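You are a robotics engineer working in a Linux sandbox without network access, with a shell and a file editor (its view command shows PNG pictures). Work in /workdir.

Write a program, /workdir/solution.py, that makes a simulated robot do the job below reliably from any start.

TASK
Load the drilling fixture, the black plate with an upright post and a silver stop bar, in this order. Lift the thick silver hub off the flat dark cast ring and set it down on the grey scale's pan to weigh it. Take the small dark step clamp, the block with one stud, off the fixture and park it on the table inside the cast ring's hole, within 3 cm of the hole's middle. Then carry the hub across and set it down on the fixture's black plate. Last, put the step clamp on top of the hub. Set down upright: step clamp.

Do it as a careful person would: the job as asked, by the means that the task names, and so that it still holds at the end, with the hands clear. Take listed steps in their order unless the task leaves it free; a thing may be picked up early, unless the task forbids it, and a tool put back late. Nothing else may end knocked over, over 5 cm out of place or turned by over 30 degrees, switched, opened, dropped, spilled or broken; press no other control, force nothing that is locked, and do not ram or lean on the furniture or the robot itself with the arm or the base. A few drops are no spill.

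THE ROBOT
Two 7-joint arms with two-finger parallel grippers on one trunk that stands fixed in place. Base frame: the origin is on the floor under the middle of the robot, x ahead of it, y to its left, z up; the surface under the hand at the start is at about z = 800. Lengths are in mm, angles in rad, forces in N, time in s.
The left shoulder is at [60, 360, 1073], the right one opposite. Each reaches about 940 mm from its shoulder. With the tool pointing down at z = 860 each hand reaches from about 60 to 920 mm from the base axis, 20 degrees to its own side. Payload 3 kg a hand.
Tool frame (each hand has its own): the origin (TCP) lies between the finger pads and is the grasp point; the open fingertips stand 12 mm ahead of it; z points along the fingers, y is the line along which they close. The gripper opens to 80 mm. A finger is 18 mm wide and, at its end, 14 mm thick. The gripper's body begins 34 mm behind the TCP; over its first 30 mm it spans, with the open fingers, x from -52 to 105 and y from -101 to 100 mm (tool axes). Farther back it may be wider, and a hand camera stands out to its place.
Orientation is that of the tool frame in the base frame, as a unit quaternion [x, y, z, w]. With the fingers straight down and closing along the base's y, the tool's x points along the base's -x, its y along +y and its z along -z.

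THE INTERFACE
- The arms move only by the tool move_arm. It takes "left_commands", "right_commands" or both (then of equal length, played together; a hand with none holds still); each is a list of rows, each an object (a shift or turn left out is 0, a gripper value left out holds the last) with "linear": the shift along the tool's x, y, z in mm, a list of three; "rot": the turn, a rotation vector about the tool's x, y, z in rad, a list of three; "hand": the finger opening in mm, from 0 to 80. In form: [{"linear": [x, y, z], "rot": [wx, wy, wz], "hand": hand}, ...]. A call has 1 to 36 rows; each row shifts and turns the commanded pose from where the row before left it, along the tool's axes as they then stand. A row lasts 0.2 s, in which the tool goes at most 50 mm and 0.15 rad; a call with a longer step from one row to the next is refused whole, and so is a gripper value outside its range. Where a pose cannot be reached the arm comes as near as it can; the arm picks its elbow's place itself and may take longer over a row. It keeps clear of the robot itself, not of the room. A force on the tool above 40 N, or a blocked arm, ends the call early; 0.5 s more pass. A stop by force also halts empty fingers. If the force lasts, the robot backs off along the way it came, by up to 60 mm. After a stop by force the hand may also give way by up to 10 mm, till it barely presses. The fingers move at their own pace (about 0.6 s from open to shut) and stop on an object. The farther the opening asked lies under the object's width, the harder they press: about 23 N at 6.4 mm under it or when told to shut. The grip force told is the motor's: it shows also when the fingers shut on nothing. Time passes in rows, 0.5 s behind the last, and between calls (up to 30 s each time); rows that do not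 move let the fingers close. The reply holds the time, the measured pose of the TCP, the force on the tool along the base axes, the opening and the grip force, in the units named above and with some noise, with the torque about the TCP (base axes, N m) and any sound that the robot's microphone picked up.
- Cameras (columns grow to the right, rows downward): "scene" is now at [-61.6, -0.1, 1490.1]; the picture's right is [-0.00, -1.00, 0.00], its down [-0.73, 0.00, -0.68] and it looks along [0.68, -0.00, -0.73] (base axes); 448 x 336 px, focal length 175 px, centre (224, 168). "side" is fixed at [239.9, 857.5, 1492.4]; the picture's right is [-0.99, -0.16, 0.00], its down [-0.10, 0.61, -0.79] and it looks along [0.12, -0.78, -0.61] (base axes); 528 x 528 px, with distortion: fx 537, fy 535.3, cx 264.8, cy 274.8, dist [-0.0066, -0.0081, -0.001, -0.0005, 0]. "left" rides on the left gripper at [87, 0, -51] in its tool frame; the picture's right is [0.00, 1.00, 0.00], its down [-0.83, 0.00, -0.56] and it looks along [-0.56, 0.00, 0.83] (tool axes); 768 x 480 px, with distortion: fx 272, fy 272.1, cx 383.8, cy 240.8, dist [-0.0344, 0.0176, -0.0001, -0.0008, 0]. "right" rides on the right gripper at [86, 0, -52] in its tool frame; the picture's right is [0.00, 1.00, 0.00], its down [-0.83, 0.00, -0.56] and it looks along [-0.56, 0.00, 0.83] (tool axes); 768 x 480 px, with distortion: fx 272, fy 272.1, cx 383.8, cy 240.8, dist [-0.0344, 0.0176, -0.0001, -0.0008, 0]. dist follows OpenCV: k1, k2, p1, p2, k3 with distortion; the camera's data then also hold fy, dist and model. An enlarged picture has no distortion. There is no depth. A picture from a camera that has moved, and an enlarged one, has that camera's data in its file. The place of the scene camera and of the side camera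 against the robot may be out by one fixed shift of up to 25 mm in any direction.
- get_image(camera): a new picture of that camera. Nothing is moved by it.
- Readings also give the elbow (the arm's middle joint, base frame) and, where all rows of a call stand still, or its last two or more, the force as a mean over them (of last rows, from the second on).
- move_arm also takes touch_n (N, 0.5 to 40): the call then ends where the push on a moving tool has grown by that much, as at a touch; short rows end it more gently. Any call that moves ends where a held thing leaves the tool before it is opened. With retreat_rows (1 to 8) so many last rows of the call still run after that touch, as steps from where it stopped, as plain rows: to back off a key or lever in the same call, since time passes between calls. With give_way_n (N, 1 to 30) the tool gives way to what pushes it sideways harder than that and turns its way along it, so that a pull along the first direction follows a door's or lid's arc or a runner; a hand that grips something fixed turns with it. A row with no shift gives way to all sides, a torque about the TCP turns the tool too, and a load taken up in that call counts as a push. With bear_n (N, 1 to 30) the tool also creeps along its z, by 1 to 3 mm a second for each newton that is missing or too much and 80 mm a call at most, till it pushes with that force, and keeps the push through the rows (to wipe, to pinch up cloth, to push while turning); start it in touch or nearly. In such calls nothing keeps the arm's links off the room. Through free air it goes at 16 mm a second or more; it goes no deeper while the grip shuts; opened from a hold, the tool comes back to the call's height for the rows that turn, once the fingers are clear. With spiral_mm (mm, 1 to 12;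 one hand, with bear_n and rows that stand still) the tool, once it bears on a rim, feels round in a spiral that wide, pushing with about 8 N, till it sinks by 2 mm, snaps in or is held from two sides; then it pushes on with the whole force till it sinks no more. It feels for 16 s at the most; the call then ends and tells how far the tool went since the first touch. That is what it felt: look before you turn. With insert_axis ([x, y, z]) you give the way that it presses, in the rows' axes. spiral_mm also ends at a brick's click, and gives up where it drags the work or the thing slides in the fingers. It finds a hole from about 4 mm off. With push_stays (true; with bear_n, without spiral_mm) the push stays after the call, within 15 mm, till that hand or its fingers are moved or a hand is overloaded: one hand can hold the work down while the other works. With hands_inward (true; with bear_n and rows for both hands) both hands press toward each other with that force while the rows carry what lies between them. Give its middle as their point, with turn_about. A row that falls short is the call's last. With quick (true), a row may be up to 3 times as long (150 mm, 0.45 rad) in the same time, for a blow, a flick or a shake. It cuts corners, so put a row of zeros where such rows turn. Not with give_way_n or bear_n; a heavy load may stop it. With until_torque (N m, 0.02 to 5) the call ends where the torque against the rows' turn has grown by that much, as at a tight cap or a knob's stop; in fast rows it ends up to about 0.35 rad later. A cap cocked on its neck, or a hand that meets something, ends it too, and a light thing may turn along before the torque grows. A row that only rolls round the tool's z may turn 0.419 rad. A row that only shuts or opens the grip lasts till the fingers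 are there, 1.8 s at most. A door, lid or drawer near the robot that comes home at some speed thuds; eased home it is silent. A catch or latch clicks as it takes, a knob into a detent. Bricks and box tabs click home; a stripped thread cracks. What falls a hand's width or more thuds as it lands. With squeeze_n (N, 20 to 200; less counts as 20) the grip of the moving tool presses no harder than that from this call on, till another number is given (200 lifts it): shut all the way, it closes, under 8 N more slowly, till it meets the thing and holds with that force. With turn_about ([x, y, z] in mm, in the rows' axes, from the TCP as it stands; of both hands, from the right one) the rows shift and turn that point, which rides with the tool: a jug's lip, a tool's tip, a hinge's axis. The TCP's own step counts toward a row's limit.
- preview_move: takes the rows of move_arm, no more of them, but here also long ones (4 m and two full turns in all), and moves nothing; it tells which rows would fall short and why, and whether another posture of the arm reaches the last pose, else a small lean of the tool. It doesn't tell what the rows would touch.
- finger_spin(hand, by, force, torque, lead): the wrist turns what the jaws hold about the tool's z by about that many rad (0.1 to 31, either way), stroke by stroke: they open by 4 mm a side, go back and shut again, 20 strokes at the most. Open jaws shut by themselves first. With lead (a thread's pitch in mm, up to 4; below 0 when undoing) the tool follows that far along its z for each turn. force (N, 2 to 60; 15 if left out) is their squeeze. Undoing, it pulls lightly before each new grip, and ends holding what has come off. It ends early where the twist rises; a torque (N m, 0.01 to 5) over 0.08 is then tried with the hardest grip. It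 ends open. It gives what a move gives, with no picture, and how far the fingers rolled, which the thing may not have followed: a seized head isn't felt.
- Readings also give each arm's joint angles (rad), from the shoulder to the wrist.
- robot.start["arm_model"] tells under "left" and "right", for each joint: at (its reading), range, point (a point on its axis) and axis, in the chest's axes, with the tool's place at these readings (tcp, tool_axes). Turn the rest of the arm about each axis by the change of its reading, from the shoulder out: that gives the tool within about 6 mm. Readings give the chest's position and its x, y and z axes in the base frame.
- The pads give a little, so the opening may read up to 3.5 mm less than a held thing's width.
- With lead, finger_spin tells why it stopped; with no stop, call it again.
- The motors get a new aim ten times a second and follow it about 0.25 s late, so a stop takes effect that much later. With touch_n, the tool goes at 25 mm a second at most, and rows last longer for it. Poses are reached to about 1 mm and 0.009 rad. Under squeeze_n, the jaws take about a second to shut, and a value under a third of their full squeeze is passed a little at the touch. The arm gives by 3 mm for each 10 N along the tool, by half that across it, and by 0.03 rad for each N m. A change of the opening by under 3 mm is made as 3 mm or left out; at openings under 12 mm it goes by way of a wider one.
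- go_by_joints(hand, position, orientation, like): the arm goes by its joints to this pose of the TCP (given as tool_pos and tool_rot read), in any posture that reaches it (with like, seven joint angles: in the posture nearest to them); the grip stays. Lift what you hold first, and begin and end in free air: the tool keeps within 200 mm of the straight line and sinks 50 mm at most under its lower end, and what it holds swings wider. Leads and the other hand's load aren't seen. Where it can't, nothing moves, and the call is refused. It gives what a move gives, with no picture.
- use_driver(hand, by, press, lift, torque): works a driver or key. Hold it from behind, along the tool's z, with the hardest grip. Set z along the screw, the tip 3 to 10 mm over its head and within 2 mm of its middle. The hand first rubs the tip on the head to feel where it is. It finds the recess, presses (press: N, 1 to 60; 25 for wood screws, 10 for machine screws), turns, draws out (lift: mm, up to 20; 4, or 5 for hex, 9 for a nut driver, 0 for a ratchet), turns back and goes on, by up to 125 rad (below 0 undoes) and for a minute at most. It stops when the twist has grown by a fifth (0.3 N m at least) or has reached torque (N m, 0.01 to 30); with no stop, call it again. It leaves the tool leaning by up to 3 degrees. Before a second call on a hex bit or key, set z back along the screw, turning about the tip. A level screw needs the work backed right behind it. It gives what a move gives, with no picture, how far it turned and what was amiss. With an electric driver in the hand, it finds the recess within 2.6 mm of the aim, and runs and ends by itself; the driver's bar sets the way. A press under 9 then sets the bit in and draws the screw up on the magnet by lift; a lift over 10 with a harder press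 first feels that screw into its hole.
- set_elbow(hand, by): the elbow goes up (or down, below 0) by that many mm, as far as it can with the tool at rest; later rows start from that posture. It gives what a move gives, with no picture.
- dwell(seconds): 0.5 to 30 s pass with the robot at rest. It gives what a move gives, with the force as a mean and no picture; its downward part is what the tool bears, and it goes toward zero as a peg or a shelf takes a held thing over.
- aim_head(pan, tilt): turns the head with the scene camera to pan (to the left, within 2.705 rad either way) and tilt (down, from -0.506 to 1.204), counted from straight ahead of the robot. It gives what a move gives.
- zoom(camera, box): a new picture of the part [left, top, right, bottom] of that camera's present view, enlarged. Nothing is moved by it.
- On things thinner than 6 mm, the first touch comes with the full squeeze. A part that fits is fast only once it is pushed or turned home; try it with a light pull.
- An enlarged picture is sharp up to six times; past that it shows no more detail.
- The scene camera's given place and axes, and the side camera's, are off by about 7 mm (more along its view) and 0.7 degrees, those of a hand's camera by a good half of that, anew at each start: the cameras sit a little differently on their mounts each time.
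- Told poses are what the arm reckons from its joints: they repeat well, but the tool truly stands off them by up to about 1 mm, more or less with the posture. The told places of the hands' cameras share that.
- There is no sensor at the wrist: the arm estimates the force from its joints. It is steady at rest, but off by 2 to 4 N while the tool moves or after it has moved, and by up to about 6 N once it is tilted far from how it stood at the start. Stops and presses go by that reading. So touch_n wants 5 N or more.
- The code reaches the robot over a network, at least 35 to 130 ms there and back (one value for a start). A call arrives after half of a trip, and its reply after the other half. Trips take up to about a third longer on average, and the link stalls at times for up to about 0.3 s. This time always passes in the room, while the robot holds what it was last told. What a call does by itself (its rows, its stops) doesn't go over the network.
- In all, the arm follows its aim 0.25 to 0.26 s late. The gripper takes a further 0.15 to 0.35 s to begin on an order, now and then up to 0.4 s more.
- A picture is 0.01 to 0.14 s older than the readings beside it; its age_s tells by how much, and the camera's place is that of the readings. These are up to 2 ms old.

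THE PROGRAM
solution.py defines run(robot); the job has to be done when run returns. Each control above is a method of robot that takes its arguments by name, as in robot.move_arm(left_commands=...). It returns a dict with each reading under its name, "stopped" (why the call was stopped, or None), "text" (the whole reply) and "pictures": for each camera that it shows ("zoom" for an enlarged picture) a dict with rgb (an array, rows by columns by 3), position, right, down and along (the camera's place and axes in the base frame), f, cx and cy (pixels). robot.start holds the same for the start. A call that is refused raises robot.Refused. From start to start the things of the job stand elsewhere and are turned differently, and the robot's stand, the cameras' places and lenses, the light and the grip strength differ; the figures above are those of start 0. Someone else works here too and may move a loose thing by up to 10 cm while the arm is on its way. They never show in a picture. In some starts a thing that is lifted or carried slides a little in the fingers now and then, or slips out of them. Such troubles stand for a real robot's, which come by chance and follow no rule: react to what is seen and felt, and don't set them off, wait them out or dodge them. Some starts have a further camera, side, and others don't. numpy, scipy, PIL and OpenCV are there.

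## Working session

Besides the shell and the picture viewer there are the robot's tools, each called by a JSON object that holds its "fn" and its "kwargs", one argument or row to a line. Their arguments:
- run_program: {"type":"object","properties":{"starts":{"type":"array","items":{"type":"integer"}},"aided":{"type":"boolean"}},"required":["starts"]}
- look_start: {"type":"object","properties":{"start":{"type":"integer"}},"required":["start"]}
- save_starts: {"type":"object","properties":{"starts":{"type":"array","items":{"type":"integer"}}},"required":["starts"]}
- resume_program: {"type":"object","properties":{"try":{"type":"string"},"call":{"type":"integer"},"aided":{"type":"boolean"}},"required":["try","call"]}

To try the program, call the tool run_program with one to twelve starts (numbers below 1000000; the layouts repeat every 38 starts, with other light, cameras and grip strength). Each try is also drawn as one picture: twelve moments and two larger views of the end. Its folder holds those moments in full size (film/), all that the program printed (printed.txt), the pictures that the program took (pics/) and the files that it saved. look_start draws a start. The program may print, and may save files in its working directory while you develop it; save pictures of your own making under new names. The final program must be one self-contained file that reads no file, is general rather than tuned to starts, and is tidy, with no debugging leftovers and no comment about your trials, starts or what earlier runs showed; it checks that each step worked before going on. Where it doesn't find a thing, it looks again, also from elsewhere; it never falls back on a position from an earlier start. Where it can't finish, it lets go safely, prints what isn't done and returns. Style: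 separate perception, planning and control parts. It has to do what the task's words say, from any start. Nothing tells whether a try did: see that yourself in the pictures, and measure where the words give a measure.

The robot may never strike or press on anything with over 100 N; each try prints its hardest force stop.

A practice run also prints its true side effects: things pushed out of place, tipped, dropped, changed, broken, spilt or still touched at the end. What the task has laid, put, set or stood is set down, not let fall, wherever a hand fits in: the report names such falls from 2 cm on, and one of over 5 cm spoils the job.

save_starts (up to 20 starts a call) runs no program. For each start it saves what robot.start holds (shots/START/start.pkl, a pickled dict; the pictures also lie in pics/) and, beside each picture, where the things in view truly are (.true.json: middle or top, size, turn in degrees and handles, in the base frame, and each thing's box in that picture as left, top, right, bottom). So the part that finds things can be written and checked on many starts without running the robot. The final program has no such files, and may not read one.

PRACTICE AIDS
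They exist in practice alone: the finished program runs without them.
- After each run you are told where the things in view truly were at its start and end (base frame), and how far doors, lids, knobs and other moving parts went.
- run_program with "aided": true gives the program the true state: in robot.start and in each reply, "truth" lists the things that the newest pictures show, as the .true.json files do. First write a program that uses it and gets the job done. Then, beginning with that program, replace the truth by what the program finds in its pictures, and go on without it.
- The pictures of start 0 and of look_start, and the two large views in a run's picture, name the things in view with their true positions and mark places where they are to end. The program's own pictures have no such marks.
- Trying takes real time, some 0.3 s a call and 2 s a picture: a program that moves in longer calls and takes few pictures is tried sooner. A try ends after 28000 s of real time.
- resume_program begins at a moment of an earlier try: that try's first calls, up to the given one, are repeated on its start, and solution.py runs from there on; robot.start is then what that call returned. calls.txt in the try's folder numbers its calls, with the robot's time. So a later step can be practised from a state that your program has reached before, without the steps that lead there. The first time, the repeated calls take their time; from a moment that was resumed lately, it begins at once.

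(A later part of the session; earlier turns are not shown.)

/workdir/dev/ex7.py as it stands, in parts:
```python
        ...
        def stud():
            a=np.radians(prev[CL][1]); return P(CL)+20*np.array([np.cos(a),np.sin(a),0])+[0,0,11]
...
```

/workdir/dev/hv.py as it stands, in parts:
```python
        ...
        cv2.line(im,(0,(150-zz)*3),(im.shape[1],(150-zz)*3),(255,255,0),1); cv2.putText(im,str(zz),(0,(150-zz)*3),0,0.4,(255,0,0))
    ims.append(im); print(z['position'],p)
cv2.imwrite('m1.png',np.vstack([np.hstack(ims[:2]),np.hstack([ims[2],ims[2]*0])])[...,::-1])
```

View /workdir/m1.png

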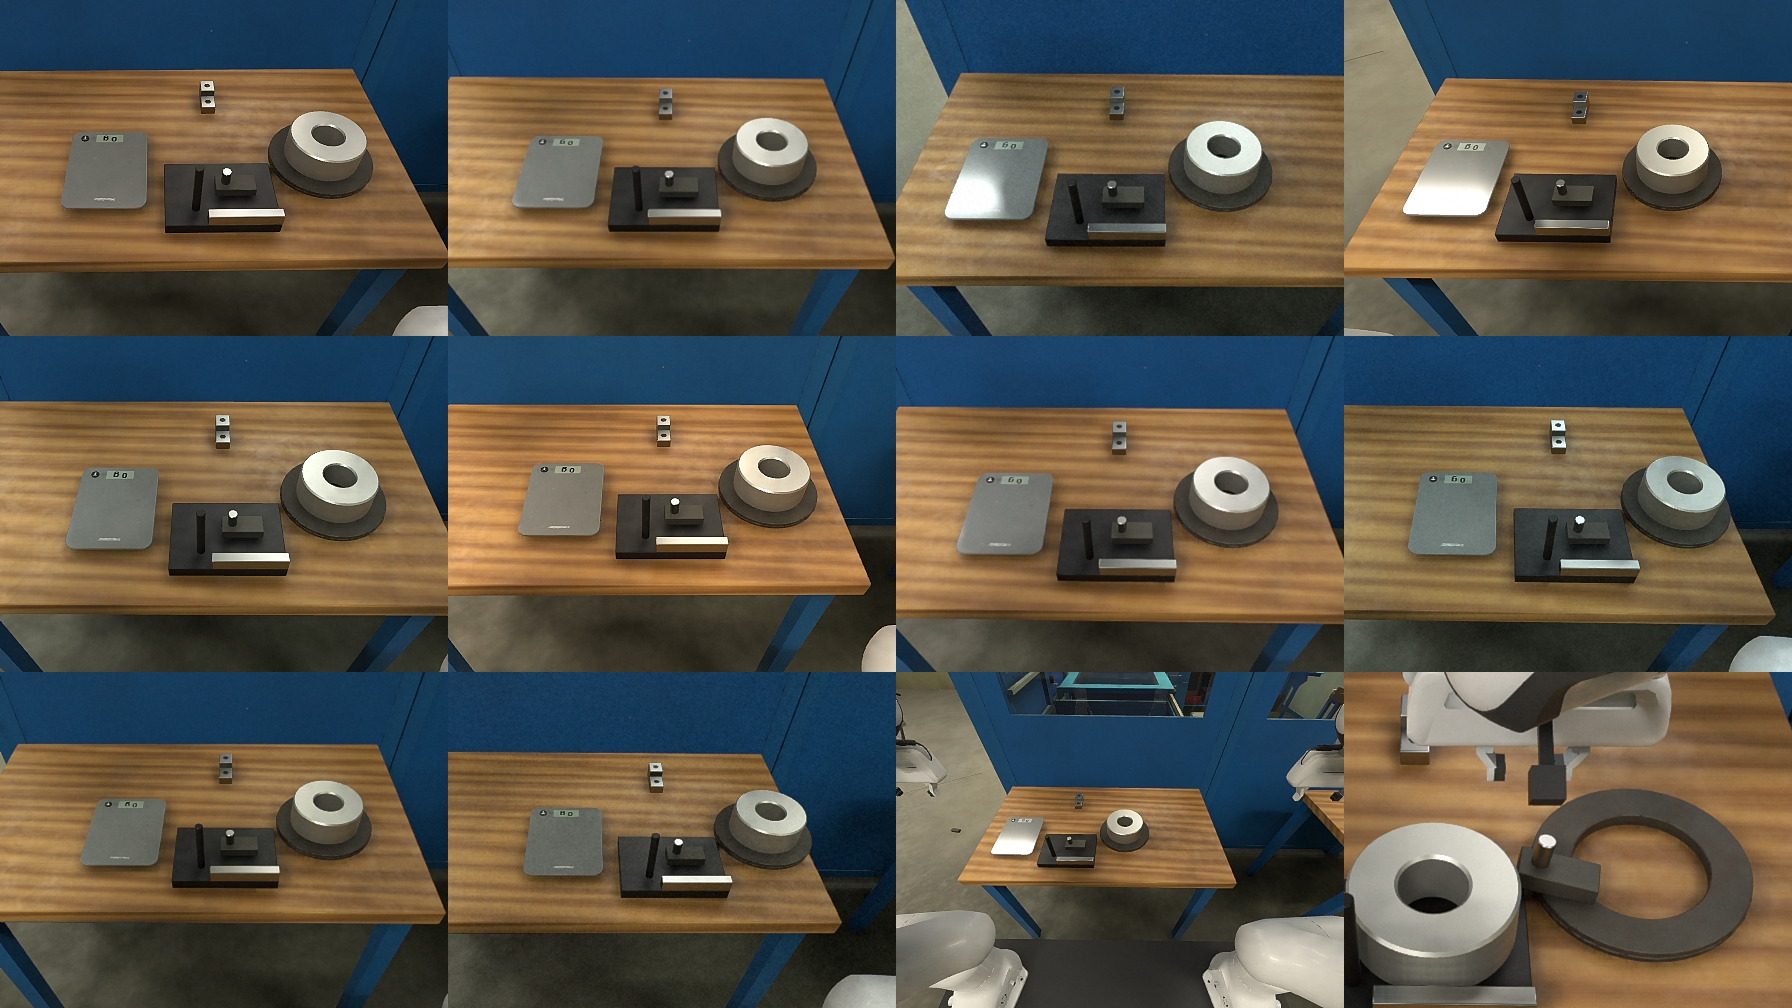

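View /workdir/m2.png

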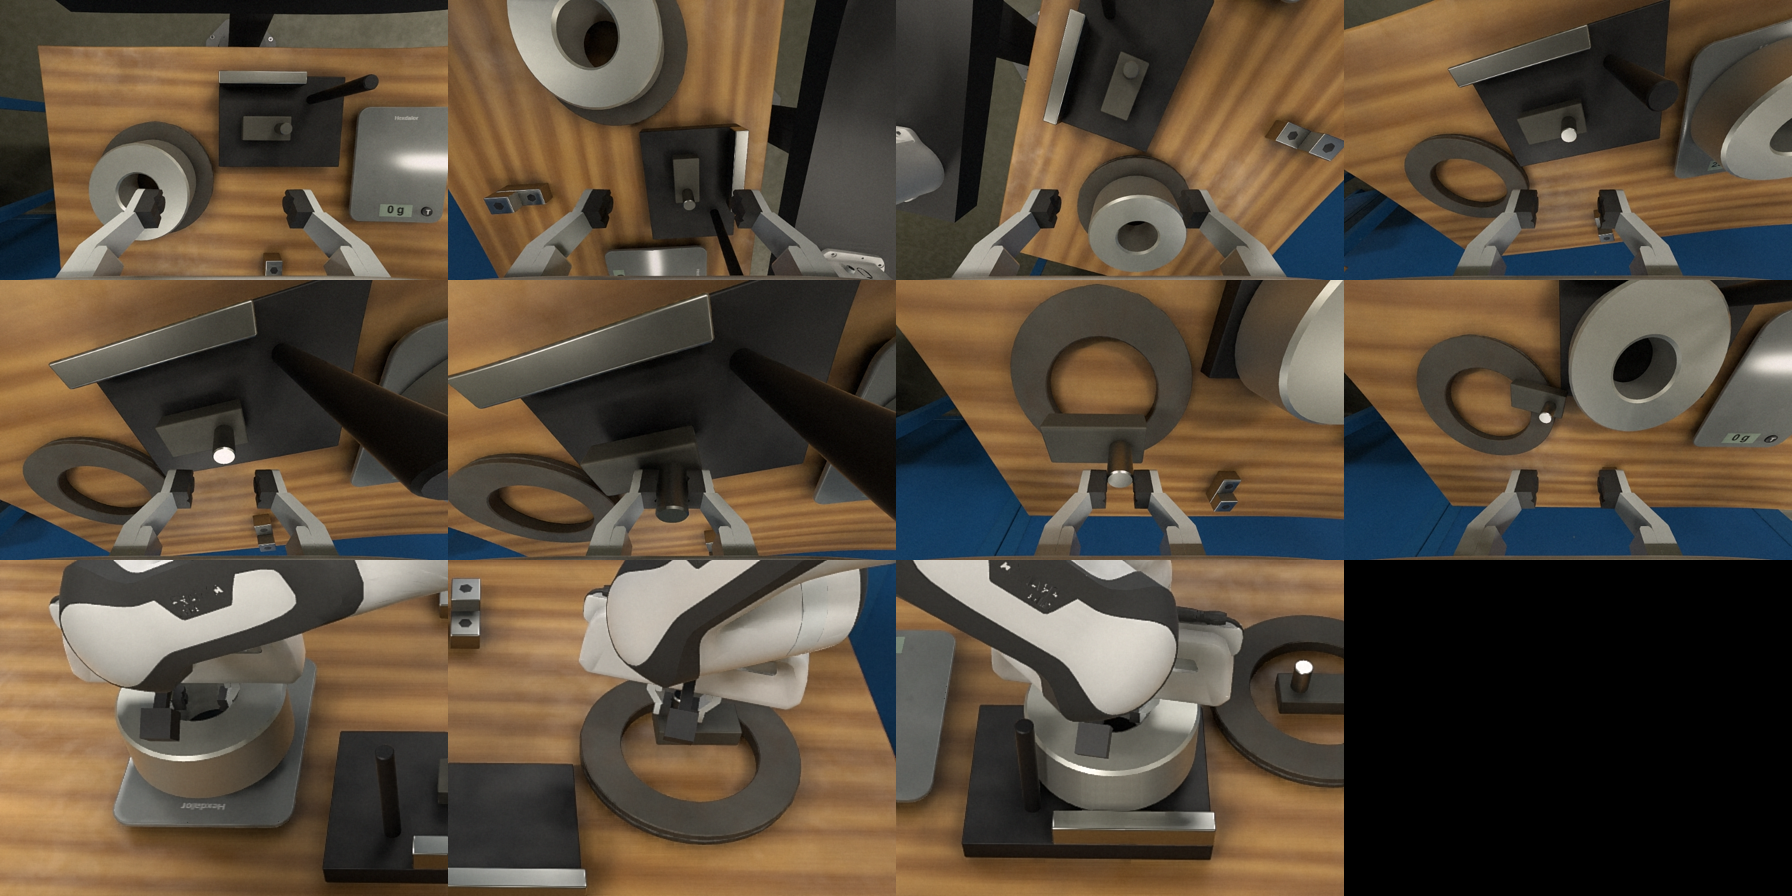

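```bash
cd /workdir; mkdir -p src; cat > src/a_shapes.py <<'E'
"""Load the drilling fixture: weigh the hub, park the clamp, seat the hub, put the clamp on it.

The hub is too heavy for an off-centre pinch, so it is held by spreading the fingers in its
bore; the clamp is held by its stud. Lengths are in mm, angles in rad, poses in the base frame.
"""
from dataclasses import dataclass, field, replace
from functools import lru_cache

import cv2
import numpy as np
from scipy import ndimage, sparse
from scipy.optimize import least_squares
from scipy.sparse.csgraph import dijkstra
from scipy.spatial.transform import Rotation

# =============================================================================================
# Shapes
# =============================================================================================

UP = np.array([0.0, 0.0, 1.0])


def turn(rotvec):
    return Rotation.from_rotvec(rotvec).as_matrix()


def rotvec_of(rot):
    return Rotation.from_matrix(rot).as_rotvec()


def unit(v):
    return v / np.maximum(np.linalg.norm(v, axis=-1, keepdims=True), 1e-9)


def gap(a, b):
    """Horizontal distance between two points."""
    return float(np.hypot(a[0] - b[0], a[1] - b[1]))


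@dataclass(frozen=True)
class Pose:
    pos: np.ndarray
    rot: np.ndarray = field(default_factory=lambda: np.eye(3))

    def to_world(self, points):
        return points @ self.rot.T + self.pos

    def to_local(self, points):
        return (points - self.pos) @ self.rot

    def __matmul__(self, other):
        return Pose(self.to_world(other.pos), self.rot @ other.rot)

    def inverse(self):
        return Pose(-self.pos @ self.rot, self.rot.T)

    def moved(self, shift, rotvec=(0.0, 0.0, 0.0)):
        return Pose(self.pos + shift, turn(rotvec) @ self.rot)

    def at_height(self, z):
        return Pose(np.array([self.pos[0], self.pos[1], z]), self.rot)

    @property
    def tilt(self):
        return float(np.arccos(np.clip(self.rot[2, 2], -1.0, 1.0)))

    def levelled(self):
        """The same pose, stood upright by the shortest turn."""
        return self.moved(0.0, unit(np.cross(self.rot[:, 2], UP)) * self.tilt)


@dataclass(frozen=True)
class Solid:
    """An upright prism: a box with rounded corners or a cylinder, perhaps bored and bevelled."""
    x: float
    y: float
    half_x: float
    half_y: float
    z0: float
    z1: float
    corner: float = 0.0
    bore: float = 0.0
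    bevel: float = 0.0

    @property
    def is_round(self):
        return self.corner >= max(self.half_x, self.half_y)

    def side_distance(self, points):
        dx = np.abs(points[..., 0] - self.x) - self.half_x + self.corner
        dy = np.abs(points[..., 1] - self.y) - self.half_y + self.corner
        core = np.hypot(np.maximum(dx, 0), np.maximum(dy, 0)) + np.minimum(np.maximum(dx, dy), 0)
        outside = core - self.corner
        return np.maximum(outside, self.bore - core) if self.bore else outside

    def distance(self, points):
        side = self.side_distance(points)
        over = np.maximum(points[..., 2] - self.z1, self.z0 - points[..., 2])
        return (np.hypot(np.maximum(side, 0), np.maximum(over, 0))
                + np.minimum(np.maximum(side, over), 0))

    def cuts(self, starts, ways):
        """Which of the segments start .. start + way pass through the solid."""
        starts = starts - [self.x, self.y, (self.z0 + self.z1) / 2]
        half = np.array([self.half_x, self.half_y, (self.z1 - self.z0) / 2])
        ways = np.where(np.abs(ways) < 1e-9, 1e-9, ways)
        a, b = (-half - starts) / ways, (half - starts) / ways
        enter = np.maximum(np.minimum(a, b).max(axis=1), 0.0)
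        leave = np.minimum(np.maximum(a, b).min(axis=1), 1.0)
        if not self.is_round:
            return enter < leave
        speed = (ways[:, :2] ** 2).sum(axis=1)
        nearest = -(starts[:, :2] * ways[:, :2]).sum(axis=1) / speed
        miss = ((starts[:, :2] + nearest[:, None] * ways[:, :2]) ** 2).sum(axis=1)
        outer, inner = (np.sqrt(np.maximum(r * r - miss, 0) / speed)
                        for r in (self.corner, self.bore))
        enter, leave = np.maximum(enter, nearest - outer), np.minimum(leave, nearest + outer)
        return (enter < leave) & ((enter < nearest - inner) | (leave > nearest + inner))


def box(x0, x1, y0, y1, z0, z1, corner=0.0):
    return Solid((x0 + x1) / 2, (y0 + y1) / 2, abs(x1 - x0) / 2, abs(y1 - y0) / 2, z0, z1, corner)


def cylinder(x, y, radius, z0, z1, bore=0.0, bevel=0.0):
    return Solid(x, y, radius, radius, z0, z1, radius, bore, bevel)


@lru_cache(maxsize=None)
def outline(solid, spacing):
    """Points round the solid's section, and their outward normals."""
    corners = np.array([[1, 1], [-1, 1], [-1, -1], [1, -1]]) * [
        solid.half_x - solid.corner, solid.half_y - solid.corner]
    points, normals = [], []
    for k, corner in enumerate(corners):
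        count = int(np.ceil(solid.corner * np.pi / 2 / spacing))
        for angle in (k + (np.arange(count) + 0.5) / max(count, 1)) * np.pi / 2:
            normals.append([np.cos(angle), np.sin(angle)])
            points.append(corner + solid.corner * np.array(normals[-1]))
        normal = np.array([np.cos((k + 1) * np.pi / 2), np.sin((k + 1) * np.pi / 2)])
        side = corners[(k + 1) % 4] - corner
        count = int(np.ceil(np.linalg.norm(side) / spacing))
        for share in (np.arange(count) + 0.5) / max(count, 1):
            normals.append(normal)
            points.append(corner + share * side + solid.corner * normal)
    return (np.pad(np.array(points) + [solid.x, solid.y], ((0, 0), (0, 1))),
            np.pad(np.array(normals), ((0, 0), (0, 1))))


@lru_cache(maxsize=None)
def skin(solids, spacing=6.0):
    """Points on the sides and undersides of the solids."""
    parts = []
    for s in solids:
        rim = outline(s, spacing)[0]
        parts += [rim + z * UP for z in np.linspace(s.z0, s.z1, int((s.z1 - s.z0) / 12) + 2)]
        x, y = np.meshgrid(*(np.linspace(mid - half, mid + half, int(half / spacing) + 2)
                             for mid, half in ((s.x, s.half_x), (s.y, s.half_y))))
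        face = np.stack([x.ravel(), y.ravel(), np.zeros(x.size)], axis=1)
        face = face[s.side_distance(face) < 1e-6]
        parts += [face + s.z0 * UP, face + s.z1 * UP]
    return np.vstack(parts)


# The things of the job, each with its origin in the middle of its foot.
PLATE = box(-80, 80, -110, 110, 0, 25)
STOP_BAR = box(-80, -62, -110, 30, 25, 55)
POST = cylinder(-40, 50, 8, 25, 140)
PAN = box(-110, 110, -85, 85, 0, 18, corner=18)
DISPLAY = box(75, 99, -30, 30, 18, 18)
TARE_BUTTON = cylinder(86, 55, 9, 18, 20)
RING = cylinder(0, 0, 110, 0, 16, bore=70)
HUB = cylinder(0, 0, 78, 0, 60, bore=30, bevel=3)
BLOCK = box(-20, 20, -40, 40, 0, 20)
STUD = cylinder(0, 20, 9, 20, 50)
SHAPES = {"fixture": (PLATE, STOP_BAR, POST), "scale": (PAN, DISPLAY, TARE_BUTTON),
          "ring": (RING,), "hub": (HUB,), "clamp": (BLOCK, STUD)}
PAN_MIDDLE = np.array([-18.0, 0.0, PAN.z1])
NOMINAL_TABLE_Z = 800.0

# The hand, in the tool frame.
HAND_CAMERA = Pose(np.array([87.0, 0.0, -51.0]), turn([0, -0.593, 0]) @ turn([0, 0, np.pi / 2]))
HAND_BODY = (box(-22, 22, -104, 104, -60, -34), box(-31, 31, -104, 104, -112, -60),
             box(-53, -22, -17, 17, -83, -44), box(73, 111, -13, 13, -85, -48),
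             box(28, 80, -6, 6, -98, -68), cylinder(0, 0, 48, -200, -105))


def fingers(opening):
    half = round(opening / 2)
    return tuple(part for s in (1, -1) for part in (
        box(-10, 10, s * half, s * (half + 14), -6, 12),
        box(-11, 11, s * (half + 6), s * (half + 21), -14, -6),
        box(-11, 11, s * (half + 6), s * (half + 27), -34, -14)))


@dataclass(frozen=True)
class Body:
    solids: tuple
    pose: Pose

    def distance(self, points):
        local = self.pose.to_local(points)
        return np.min([s.distance(local) for s in self.solids], axis=0)

    def hides(self, points, eye):
        """Which of the points it hides from the eye; the camera's own housing is left out."""
        starts = self.pose.to_local(points)
        ways = self.pose.to_local(eye) - starts
        ways = ways - 35.0 * unit(ways)
        return np.any([s.cuts(starts, ways) for s in self.solids], axis=0)

    def points(self):
        return self.pose.to_world(skin(self.solids))


def rod(start, end, radius):
    way = end - start
    rot = turn(unit(np.cross(UP, way)) * np.arccos(unit(way)[2]))
    return Body((cylinder(0, 0, radius, -radius / 2, np.linalg.norm(way) + radius / 2),),
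                Pose(start, rot))


E
cat > src/b_vision.py <<'E'
# =============================================================================================
# Perception: finding a known shape in a picture by its edges
# =============================================================================================

WEAK_EDGE, CLEAR_EDGE = 0.025, 0.11   # steps in log brightness over two pixels
CHANCE_MATCH = 0.3                    # share of a wrongly placed outline that still meets edges


class View:
    """A picture with its camera and the robot's parts that stood in the way."""

    def __init__(self, camera, picture, blockers, mount_errors):
        self.camera, self.blockers, self.mount_errors = camera, blockers, mount_errors
        axes = np.stack([picture["right"], picture["down"], picture["along"]], axis=1)
        self.told = Pose(np.array(picture["position"], float), turn(rotvec_of(axes)))
        self.focal = np.array([picture["f"], picture.get("fy", picture["f"])], float)
        self.centre = np.array([picture["cx"], picture["cy"]], float) - 0.5
        self.lens = np.array(picture.get("dist", np.zeros(5)), float)
        self.image = cv2.GaussianBlur(np.log(picture["rgb"].astype(np.float32) + 16), (0, 0), 0.8)
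        self.size = np.array(self.image.shape[1::-1])

    def pose_with(self, error):
        return self.told @ Pose(error[:3], turn(error[3:]))

    @property
    def pose(self):
        return self.pose_with(self.mount_errors[self.camera])

    def project(self, points, pose=None):
        local = (pose or self.pose).to_local(points)
        x, y = (np.clip(local[..., k] / np.maximum(local[..., 2], 1.0), -2.5, 2.5) for k in (0, 1))
        k1, k2, p1, p2, k3 = self.lens
        r2 = x * x + y * y
        gain = 1 + r2 * (k1 + r2 * (k2 + r2 * k3))
        bent = np.stack([x * gain + 2 * p1 * x * y + p2 * (r2 + 2 * x * x),
                         y * gain + p1 * (r2 + 2 * y * y) + 2 * p2 * x * y], axis=-1)
        return bent * self.focal + self.centre

    def contains(self, pixels):
        return ((pixels > 3) & (pixels < self.size - 4)).all(axis=-1)

    def sample(self, pixels, image=None):
        pixels = pixels.astype(np.float32)
        return cv2.remap(self.image if image is None else image, pixels[..., 0], pixels[..., 1],
                         cv2.INTER_LINEAR, borderMode=cv2.BORDER_REPLICATE)

    def mm_per_pixel(self, point):
        return float(np.linalg.norm(point - self.pose.pos) / self.focal[0])

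    def from_above(self, low, high, z, cell):
        """The picture laid out on a level plane (rows along x), and where it covers that."""
        x, y = np.meshgrid(*(np.arange(low[k], high[k], cell) for k in (0, 1)), indexing="ij")
        plane = np.stack([x, y, np.full_like(x, z)], axis=-1)
        pixels = self.project(plane)
        blur = 0.4 * cell / self.mm_per_pixel(plane.mean(axis=(0, 1)))
        image = cv2.GaussianBlur(self.image, (0, 0), blur)
        return self.sample(pixels, image), self.contains(pixels)


def edge_strength(step):
    return np.clip((step - WEAK_EDGE) / (CLEAR_EDGE - WEAK_EDGE), 0, 1)


def colour_step(across, along):
    """Size of a colour step across an edge, less what also changes along it."""
    return np.sqrt((across ** 2).mean(axis=-1)) - 0.7 * np.sqrt((along ** 2).mean(axis=-1))


def edges_of(solids, eye, spacing):
    """Points on the edges that face the eye, and the edges' directions, in the shape's frame."""
    points, ways, lifts = [], [], []
    for s in solids:
        rim, normals = outline(s, spacing)
        walls = [(rim, normals)]
        if s.bore:
            inner, outward = outline(cylinder(s.x, s.y, s.bore, 0, 0), spacing)
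            walls.append((inner, -outward))
        for wall, normal in walls:
            levels = [(0.0, s.z1 - s.bevel, 1.0)]
            levels += [(s.bevel, s.z1, 1.0)] if s.bevel else []
            levels += [(0.0, s.z0 + s.bevel, 0.3)] if s.z1 - s.z0 > 5 else []
            for inset, z, rise in levels:
                points.append(wall - inset * normal + z * UP)
                ways.append(np.cross(UP, normal))
                lifts.append(0.5 * normal + 0.5 * rise * UP)
        heights = np.arange(s.z0 + s.bevel + spacing / 2, s.z1 - s.bevel, spacing)[:, None] * UP
        for foot in upright_edges(s, eye):
            points.append(foot + heights)
            ways.append(np.tile(UP, (len(heights), 1)))
            lifts.append(np.tile(0.7 * unit(foot - [s.x, s.y, 0]), (len(heights), 1)))
    points, ways, lifts = np.vstack(points), np.vstack(ways), np.vstack(lifts)
    shown = ~Body(solids, Pose(np.zeros(3))).hides(points + lifts, eye)
    shown &= np.linalg.norm(np.cross(unit(eye - points), ways), axis=1) > 0.3
    return points[shown], ways[shown], lifts[shown]


def upright_edges(solid, eye):
    """Feet of a box's upright edges, or of a cylinder's two contour lines."""
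    middle = np.array([solid.x, solid.y, 0.0])
    if solid.corner == 0:
        return [middle + [i * solid.half_x, j * solid.half_y, 0] for i in (-1, 1) for j in (-1, 1)]
    if not solid.is_round or gap(eye, middle) <= solid.corner:
        return []
    bearing = np.arctan2(eye[1] - solid.y, eye[0] - solid.x)
    spread = np.arccos(solid.corner / gap(eye, middle))
    return [middle + solid.corner * np.array([np.cos(a), np.sin(a), 0])
            for a in (bearing - spread, bearing + spread)]


@dataclass
class Fit:
    """A shape's pose in a view, with the picture's edges that it was matched to."""
    pose: Pose
    points: np.ndarray      # on the shape, in its frame
    normals: np.ndarray     # across the edge, in the picture
    offsets: np.ndarray     # of the matched edge along that normal
    weights: np.ndarray
    shown: float            # share of the outline that is in view
    match: float            # share of that which lies on edges

    @property
    def evidence(self):
        return self.shown * (self.match - CHANCE_MATCH)


def match_edges(view, solids, pose, others, slack):
    """Pair each visible edge point with the likeliest picture edge within some pixels."""
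    eye = view.pose.pos
    spacing = 2.0 if solids[0].half_x < 40 else 5.0
    points, ways, lifts = edges_of(solids, pose.to_local(eye), spacing)
    total = max(len(points), 1)
    pixels = view.project(pose.to_world(points))
    shown = view.contains(pixels)
    for body in list(others) + view.blockers:
        shown &= ~body.hides(pose.to_world(points + 2 * lifts), eye)
    if shown.sum() < 12:
        return Fit(pose, points[:0], pixels[:0], np.zeros(0), np.zeros(0), 0.0, 0.0)
    points, ways, pixels = points[shown], ways[shown], pixels[shown]
    along = unit(view.project(pose.to_world(points + ways)) - pixels)
    normals = along[:, ::-1] * [1, -1]
    span = int(2.5 * slack) + 3
    steps = np.arange(-span, span + 1.0)
    line = pixels[:, None] + steps[:, None] * normals[:, None]
    before, on, after = (view.sample(line + k * along[:, None]) for k in (-1.5, 0.0, 1.5))
    profile = (before + on + after) / 3
    step = colour_step(profile[:, 2:] - profile[:, :-2], (after - before)[:, 1:-1] / 1.5)
    left, middle, right = step[:, :-2], step[:, 1:-1], step[:, 2:]
    places = steps[2:-2] + np.clip((right - left) / (4 * middle - 2 * (left + right) + 1e-9), -1, 1)
    merit = (((middle >= left) & (middle > right)) * edge_strength(middle)
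             * np.exp(-0.5 * (places / slack) ** 2))
    best = np.arange(len(points)), merit.argmax(axis=1)
    return Fit(pose, points, normals, (pixels * normals).sum(axis=1) + places[best],
               merit[best], len(points) / total, float(merit[best].mean()))


def fit_pose(view, solids, pose, others, free=False, slack_mm=3.0):
    """Draw a nearly right pose onto the picture's edges; unless free, it only slides and spins."""
    final = 1.2
    first = max(slack_mm / view.mm_per_pixel(pose.pos), 2.0)
    axes = [0, 1, 2, 3, 4, 5] if free else [0, 1, 5]
    for slack in np.geomspace(first, final, 10 if free else 6):
        fit = match_edges(view, solids, pose, others, slack)
        if not fit.shown:
            return fit
        world = pose.to_world(fit.points)
        now = (view.project(world) * fit.normals).sum(axis=1)
        nudges = [np.eye(3)[k] if k < 3 else np.cross(np.eye(3)[k - 3], world - pose.pos) / 50
                  for k in axes]
        slopes = np.stack([(view.project(world + n) * fit.normals).sum(axis=1) - now
                           for n in nudges], axis=1)
        weighted = slopes.T * fit.weights
        change = np.zeros(6)
        change[axes] = np.linalg.solve(weighted @ slopes + 0.05 * np.eye(len(axes)),
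                                       weighted @ (fit.offsets - now))
        pose = pose.moved(change[:3], change[3:] / 50)
    return match_edges(view, solids, pose, others, final)


def search_poses(view, solids, around, radius, spins, count=4):
    """The best few poses among all slides of a pose within a radius and the given spins."""
    bins = 12
    eye = view.pose.pos
    size = float(np.linalg.norm(skin(solids)[:, :2], axis=1).max())
    cell = max(1.0, size / 65, radius / 400)
    stride = 2 * cell
    z = around.pos[2] + solids[0].z1
    margin = radius + size + 60
    low = around.pos[:2] - margin
    image, covered = view.from_above(low, low + 2 * margin, z, cell)
    dx, dy = (cv2.Sobel(image, cv2.CV_32F, i, 1 - i) / 4 for i in (0, 1))
    maps = []
    for angle in np.arange(bins) * np.pi / bins:
        c, s = float(np.cos(angle)), float(np.sin(angle))
        strength = edge_strength(0.5 * colour_step(c * dy - s * dx, 2 * (c * dx + s * dy)))
        strength = cv2.blur(cv2.dilate(strength, np.ones((3, 3))), (3, 3))
        maps.append(np.where(covered, strength, 0.1))
    maps = np.array(maps, np.float32)
    slides = np.arange(-radius, radius + 1e-6, stride)
    best = np.zeros((len(slides), len(slides)), np.float32)
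    best_spin = np.zeros(best.shape)
    for spin in spins:
        pose = around.moved(0.0, spin * UP)
        points, ways, _ = edges_of(solids, pose.to_local(eye), size / 9)
        ends = np.stack([pose.to_world(points), pose.to_world(points + ways)])
        scale = (eye[2] - z) / np.maximum(eye[2] - ends[..., 2:], 10.0)
        flat = eye[:2] + (ends[..., :2] - eye[:2]) * scale
        way = flat[1] - flat[0]
        layers = np.rint(np.arctan2(way[:, 1], way[:, 0]) * bins / np.pi).astype(int) % bins
        cells = (flat[0, :, :, None] + scale[0, :, :, None] * slides - low[:, None]) / cell
        cells = np.clip(np.rint(cells).astype(int), 0, min(covered.shape) - 1)
        score = sum(maps[k].take(rows, 0).take(cols, 1) for k, (rows, cols) in zip(layers, cells))
        score = score / len(layers)
        best_spin[score > best] = spin
        best = np.maximum(best, score)
    peaks = np.argwhere(best == ndimage.maximum_filter(best, 5))
    peaks = peaks[np.argsort(-best[tuple(peaks.T)])[:count]]
    return [around.moved([slides[i], slides[j], 0.0], best_spin[i, j] * UP) for i, j in peaks]


E
cat > dev/load.py <<'E'
import pickle,glob,sys,time
exec(open('/workdir/src/a_shapes.py').read()+open('/workdir/src/b_vision.py').read())
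NAMES={'fixture':'drilling fixture','scale':'parts scale','ring':'cast ring blank','hub':'aluminium hub','clamp':'step clamp'}
HH={'fixture':70,'scale':9,'ring':8,'hub':30,'clamp':25}
def true_poses(d):
    out={}
    for k,n in NAMES.items():
        if n in d['truth']:
            c,y,t=d['truth'][n]; out[k]=Pose(np.array(c,float)-HH[k]*UP,turn(np.radians(y-90)*UP))
    return out
def mkview(d,errs):
    bl=[Body(HAND_BODY+fingers(d['width'][h]),Pose(*d['tool'][h])) for h in ('left','right')]
    return View(d['cam'],d['pic'],bl,errs)
def zero(): return {c:np.zeros(6) for c in('left','right','scene')}
def draw(view,fits,rgb=None,k=1):
    im=np.clip(np.exp(view.image)-16,0,255).astype(np.uint8) if rgb is None else rgb.copy()
    im=cv2.resize(im,None,fx=k,fy=k,interpolation=cv2.INTER_CUBIC)
    for f in fits:
        for (u,v),w in zip(view.project(f.pose.to_world(f.points)),f.weights):
            cv2.circle(im,(int(round(((u+.5)*k-.5)*16)),int(round(((v+.5)*k-.5)*16))),14,(int(255*(1-w)),int(255*w),0),-1,cv2.LINE_AA,4)
    return im
def save(name,im): cv2.imwrite(name,im[...,::-1])
E
cat > dev/t1.py <<'E'
exec(open('/workdir/dev/load.py').read())
D=pickle.load(open('runs/010_start15/data.pkl','rb'))
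ims=[]
for i in (2,11,16,15):
    d=D[i]; v=mkview(d,zero()); T=true_poses(d); fits=[]
    for k,p in T.items():
        others=[Body(SHAPES[o],q) for o,q in T.items() if o!=k]
        t=time.time()
        c=search_poses(v,SHAPES[k],p,30,[0],1)[0]
        f=fit_pose(v,SHAPES[k],c,others,free=True); fits.append(f)
        print(i,k,np.round(f.pose.pos-p.pos,1),'shown %.2f match %.2f'%(f.shown,f.match),'%.2fs'%(time.time()-t))
    ims.append(cv2.resize(draw(v,fits,d['pic']['rgb'],2),(960,600),interpolation=cv2.INTER_AREA))
save('m1.png',np.vstack([np.hstack(ims[:2]),np.hstack(ims[2:])]))
E
python3 dev/t1.py
```

```text
2 fixture [ 2.2 -0.  -7.4] shown 1.00 match 0.80 0.29s
2 scale [ 2.7  0.6 -5.9] shown 0.86 match 0.82 0.19s
2 ring [ 0.  -0.3 -3.8] shown 0.42 match 0.83 0.22s
2 hub [ 0.3 -0.9 -2.1] shown 0.80 match 0.81 0.28s
2 clamp [ 1.7  0.3 -7.3] shown 0.91 match 0.92 0.23s
11 fixture [ 3.  -0.9 -3.8] shown 0.98 match 0.87 0.28s
11 scale [ 1.7 -1.3  0.1] shown 0.52 match 0.69 0.17s
11 ring [ 2.1 -3.7 -3.7] shown 0.85 match 0.89 0.22s
11 hub [ 1.2 -5.5 -1.8] shown 0.50 match 0.60 0.22s
11 clamp [ 3.3 -1.9 -6.1] shown 0.75 match 0.87 0.23s
16 fixture [ 2.4  0.7 -0.7] shown 0.15 match 0.99 0.19s
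16 scale [-30. -30.   0.] shown 0.00 match 0.00 0.09s
16 ring [ 2.2 -1.2 -3.7] shown 1.00 match 0.84 0.22s
16 hub [-30. -30.   0.] shown 0.00 match 0.00 0.14s
16 clamp [ 4.5 -2.5 -6.9] shown 1.00 match 0.83 0.28s
15 fixture [-30.9  13.7   6.7] shown 0.26 match 0.93 0.21s
15 scale [-30. -30.   0.] shown 0.00 match 0.00 0.09s
15 ring [-17.8   8.1 -12.7] shown 0.79 match 0.80 0.20s
15 hub [-30. -30.   0.] shown 0.00 match 0.00 0.14s
15 clamp [ -9.    5.8 -18. ] shown 0.76 match 0.64 0.23s
```

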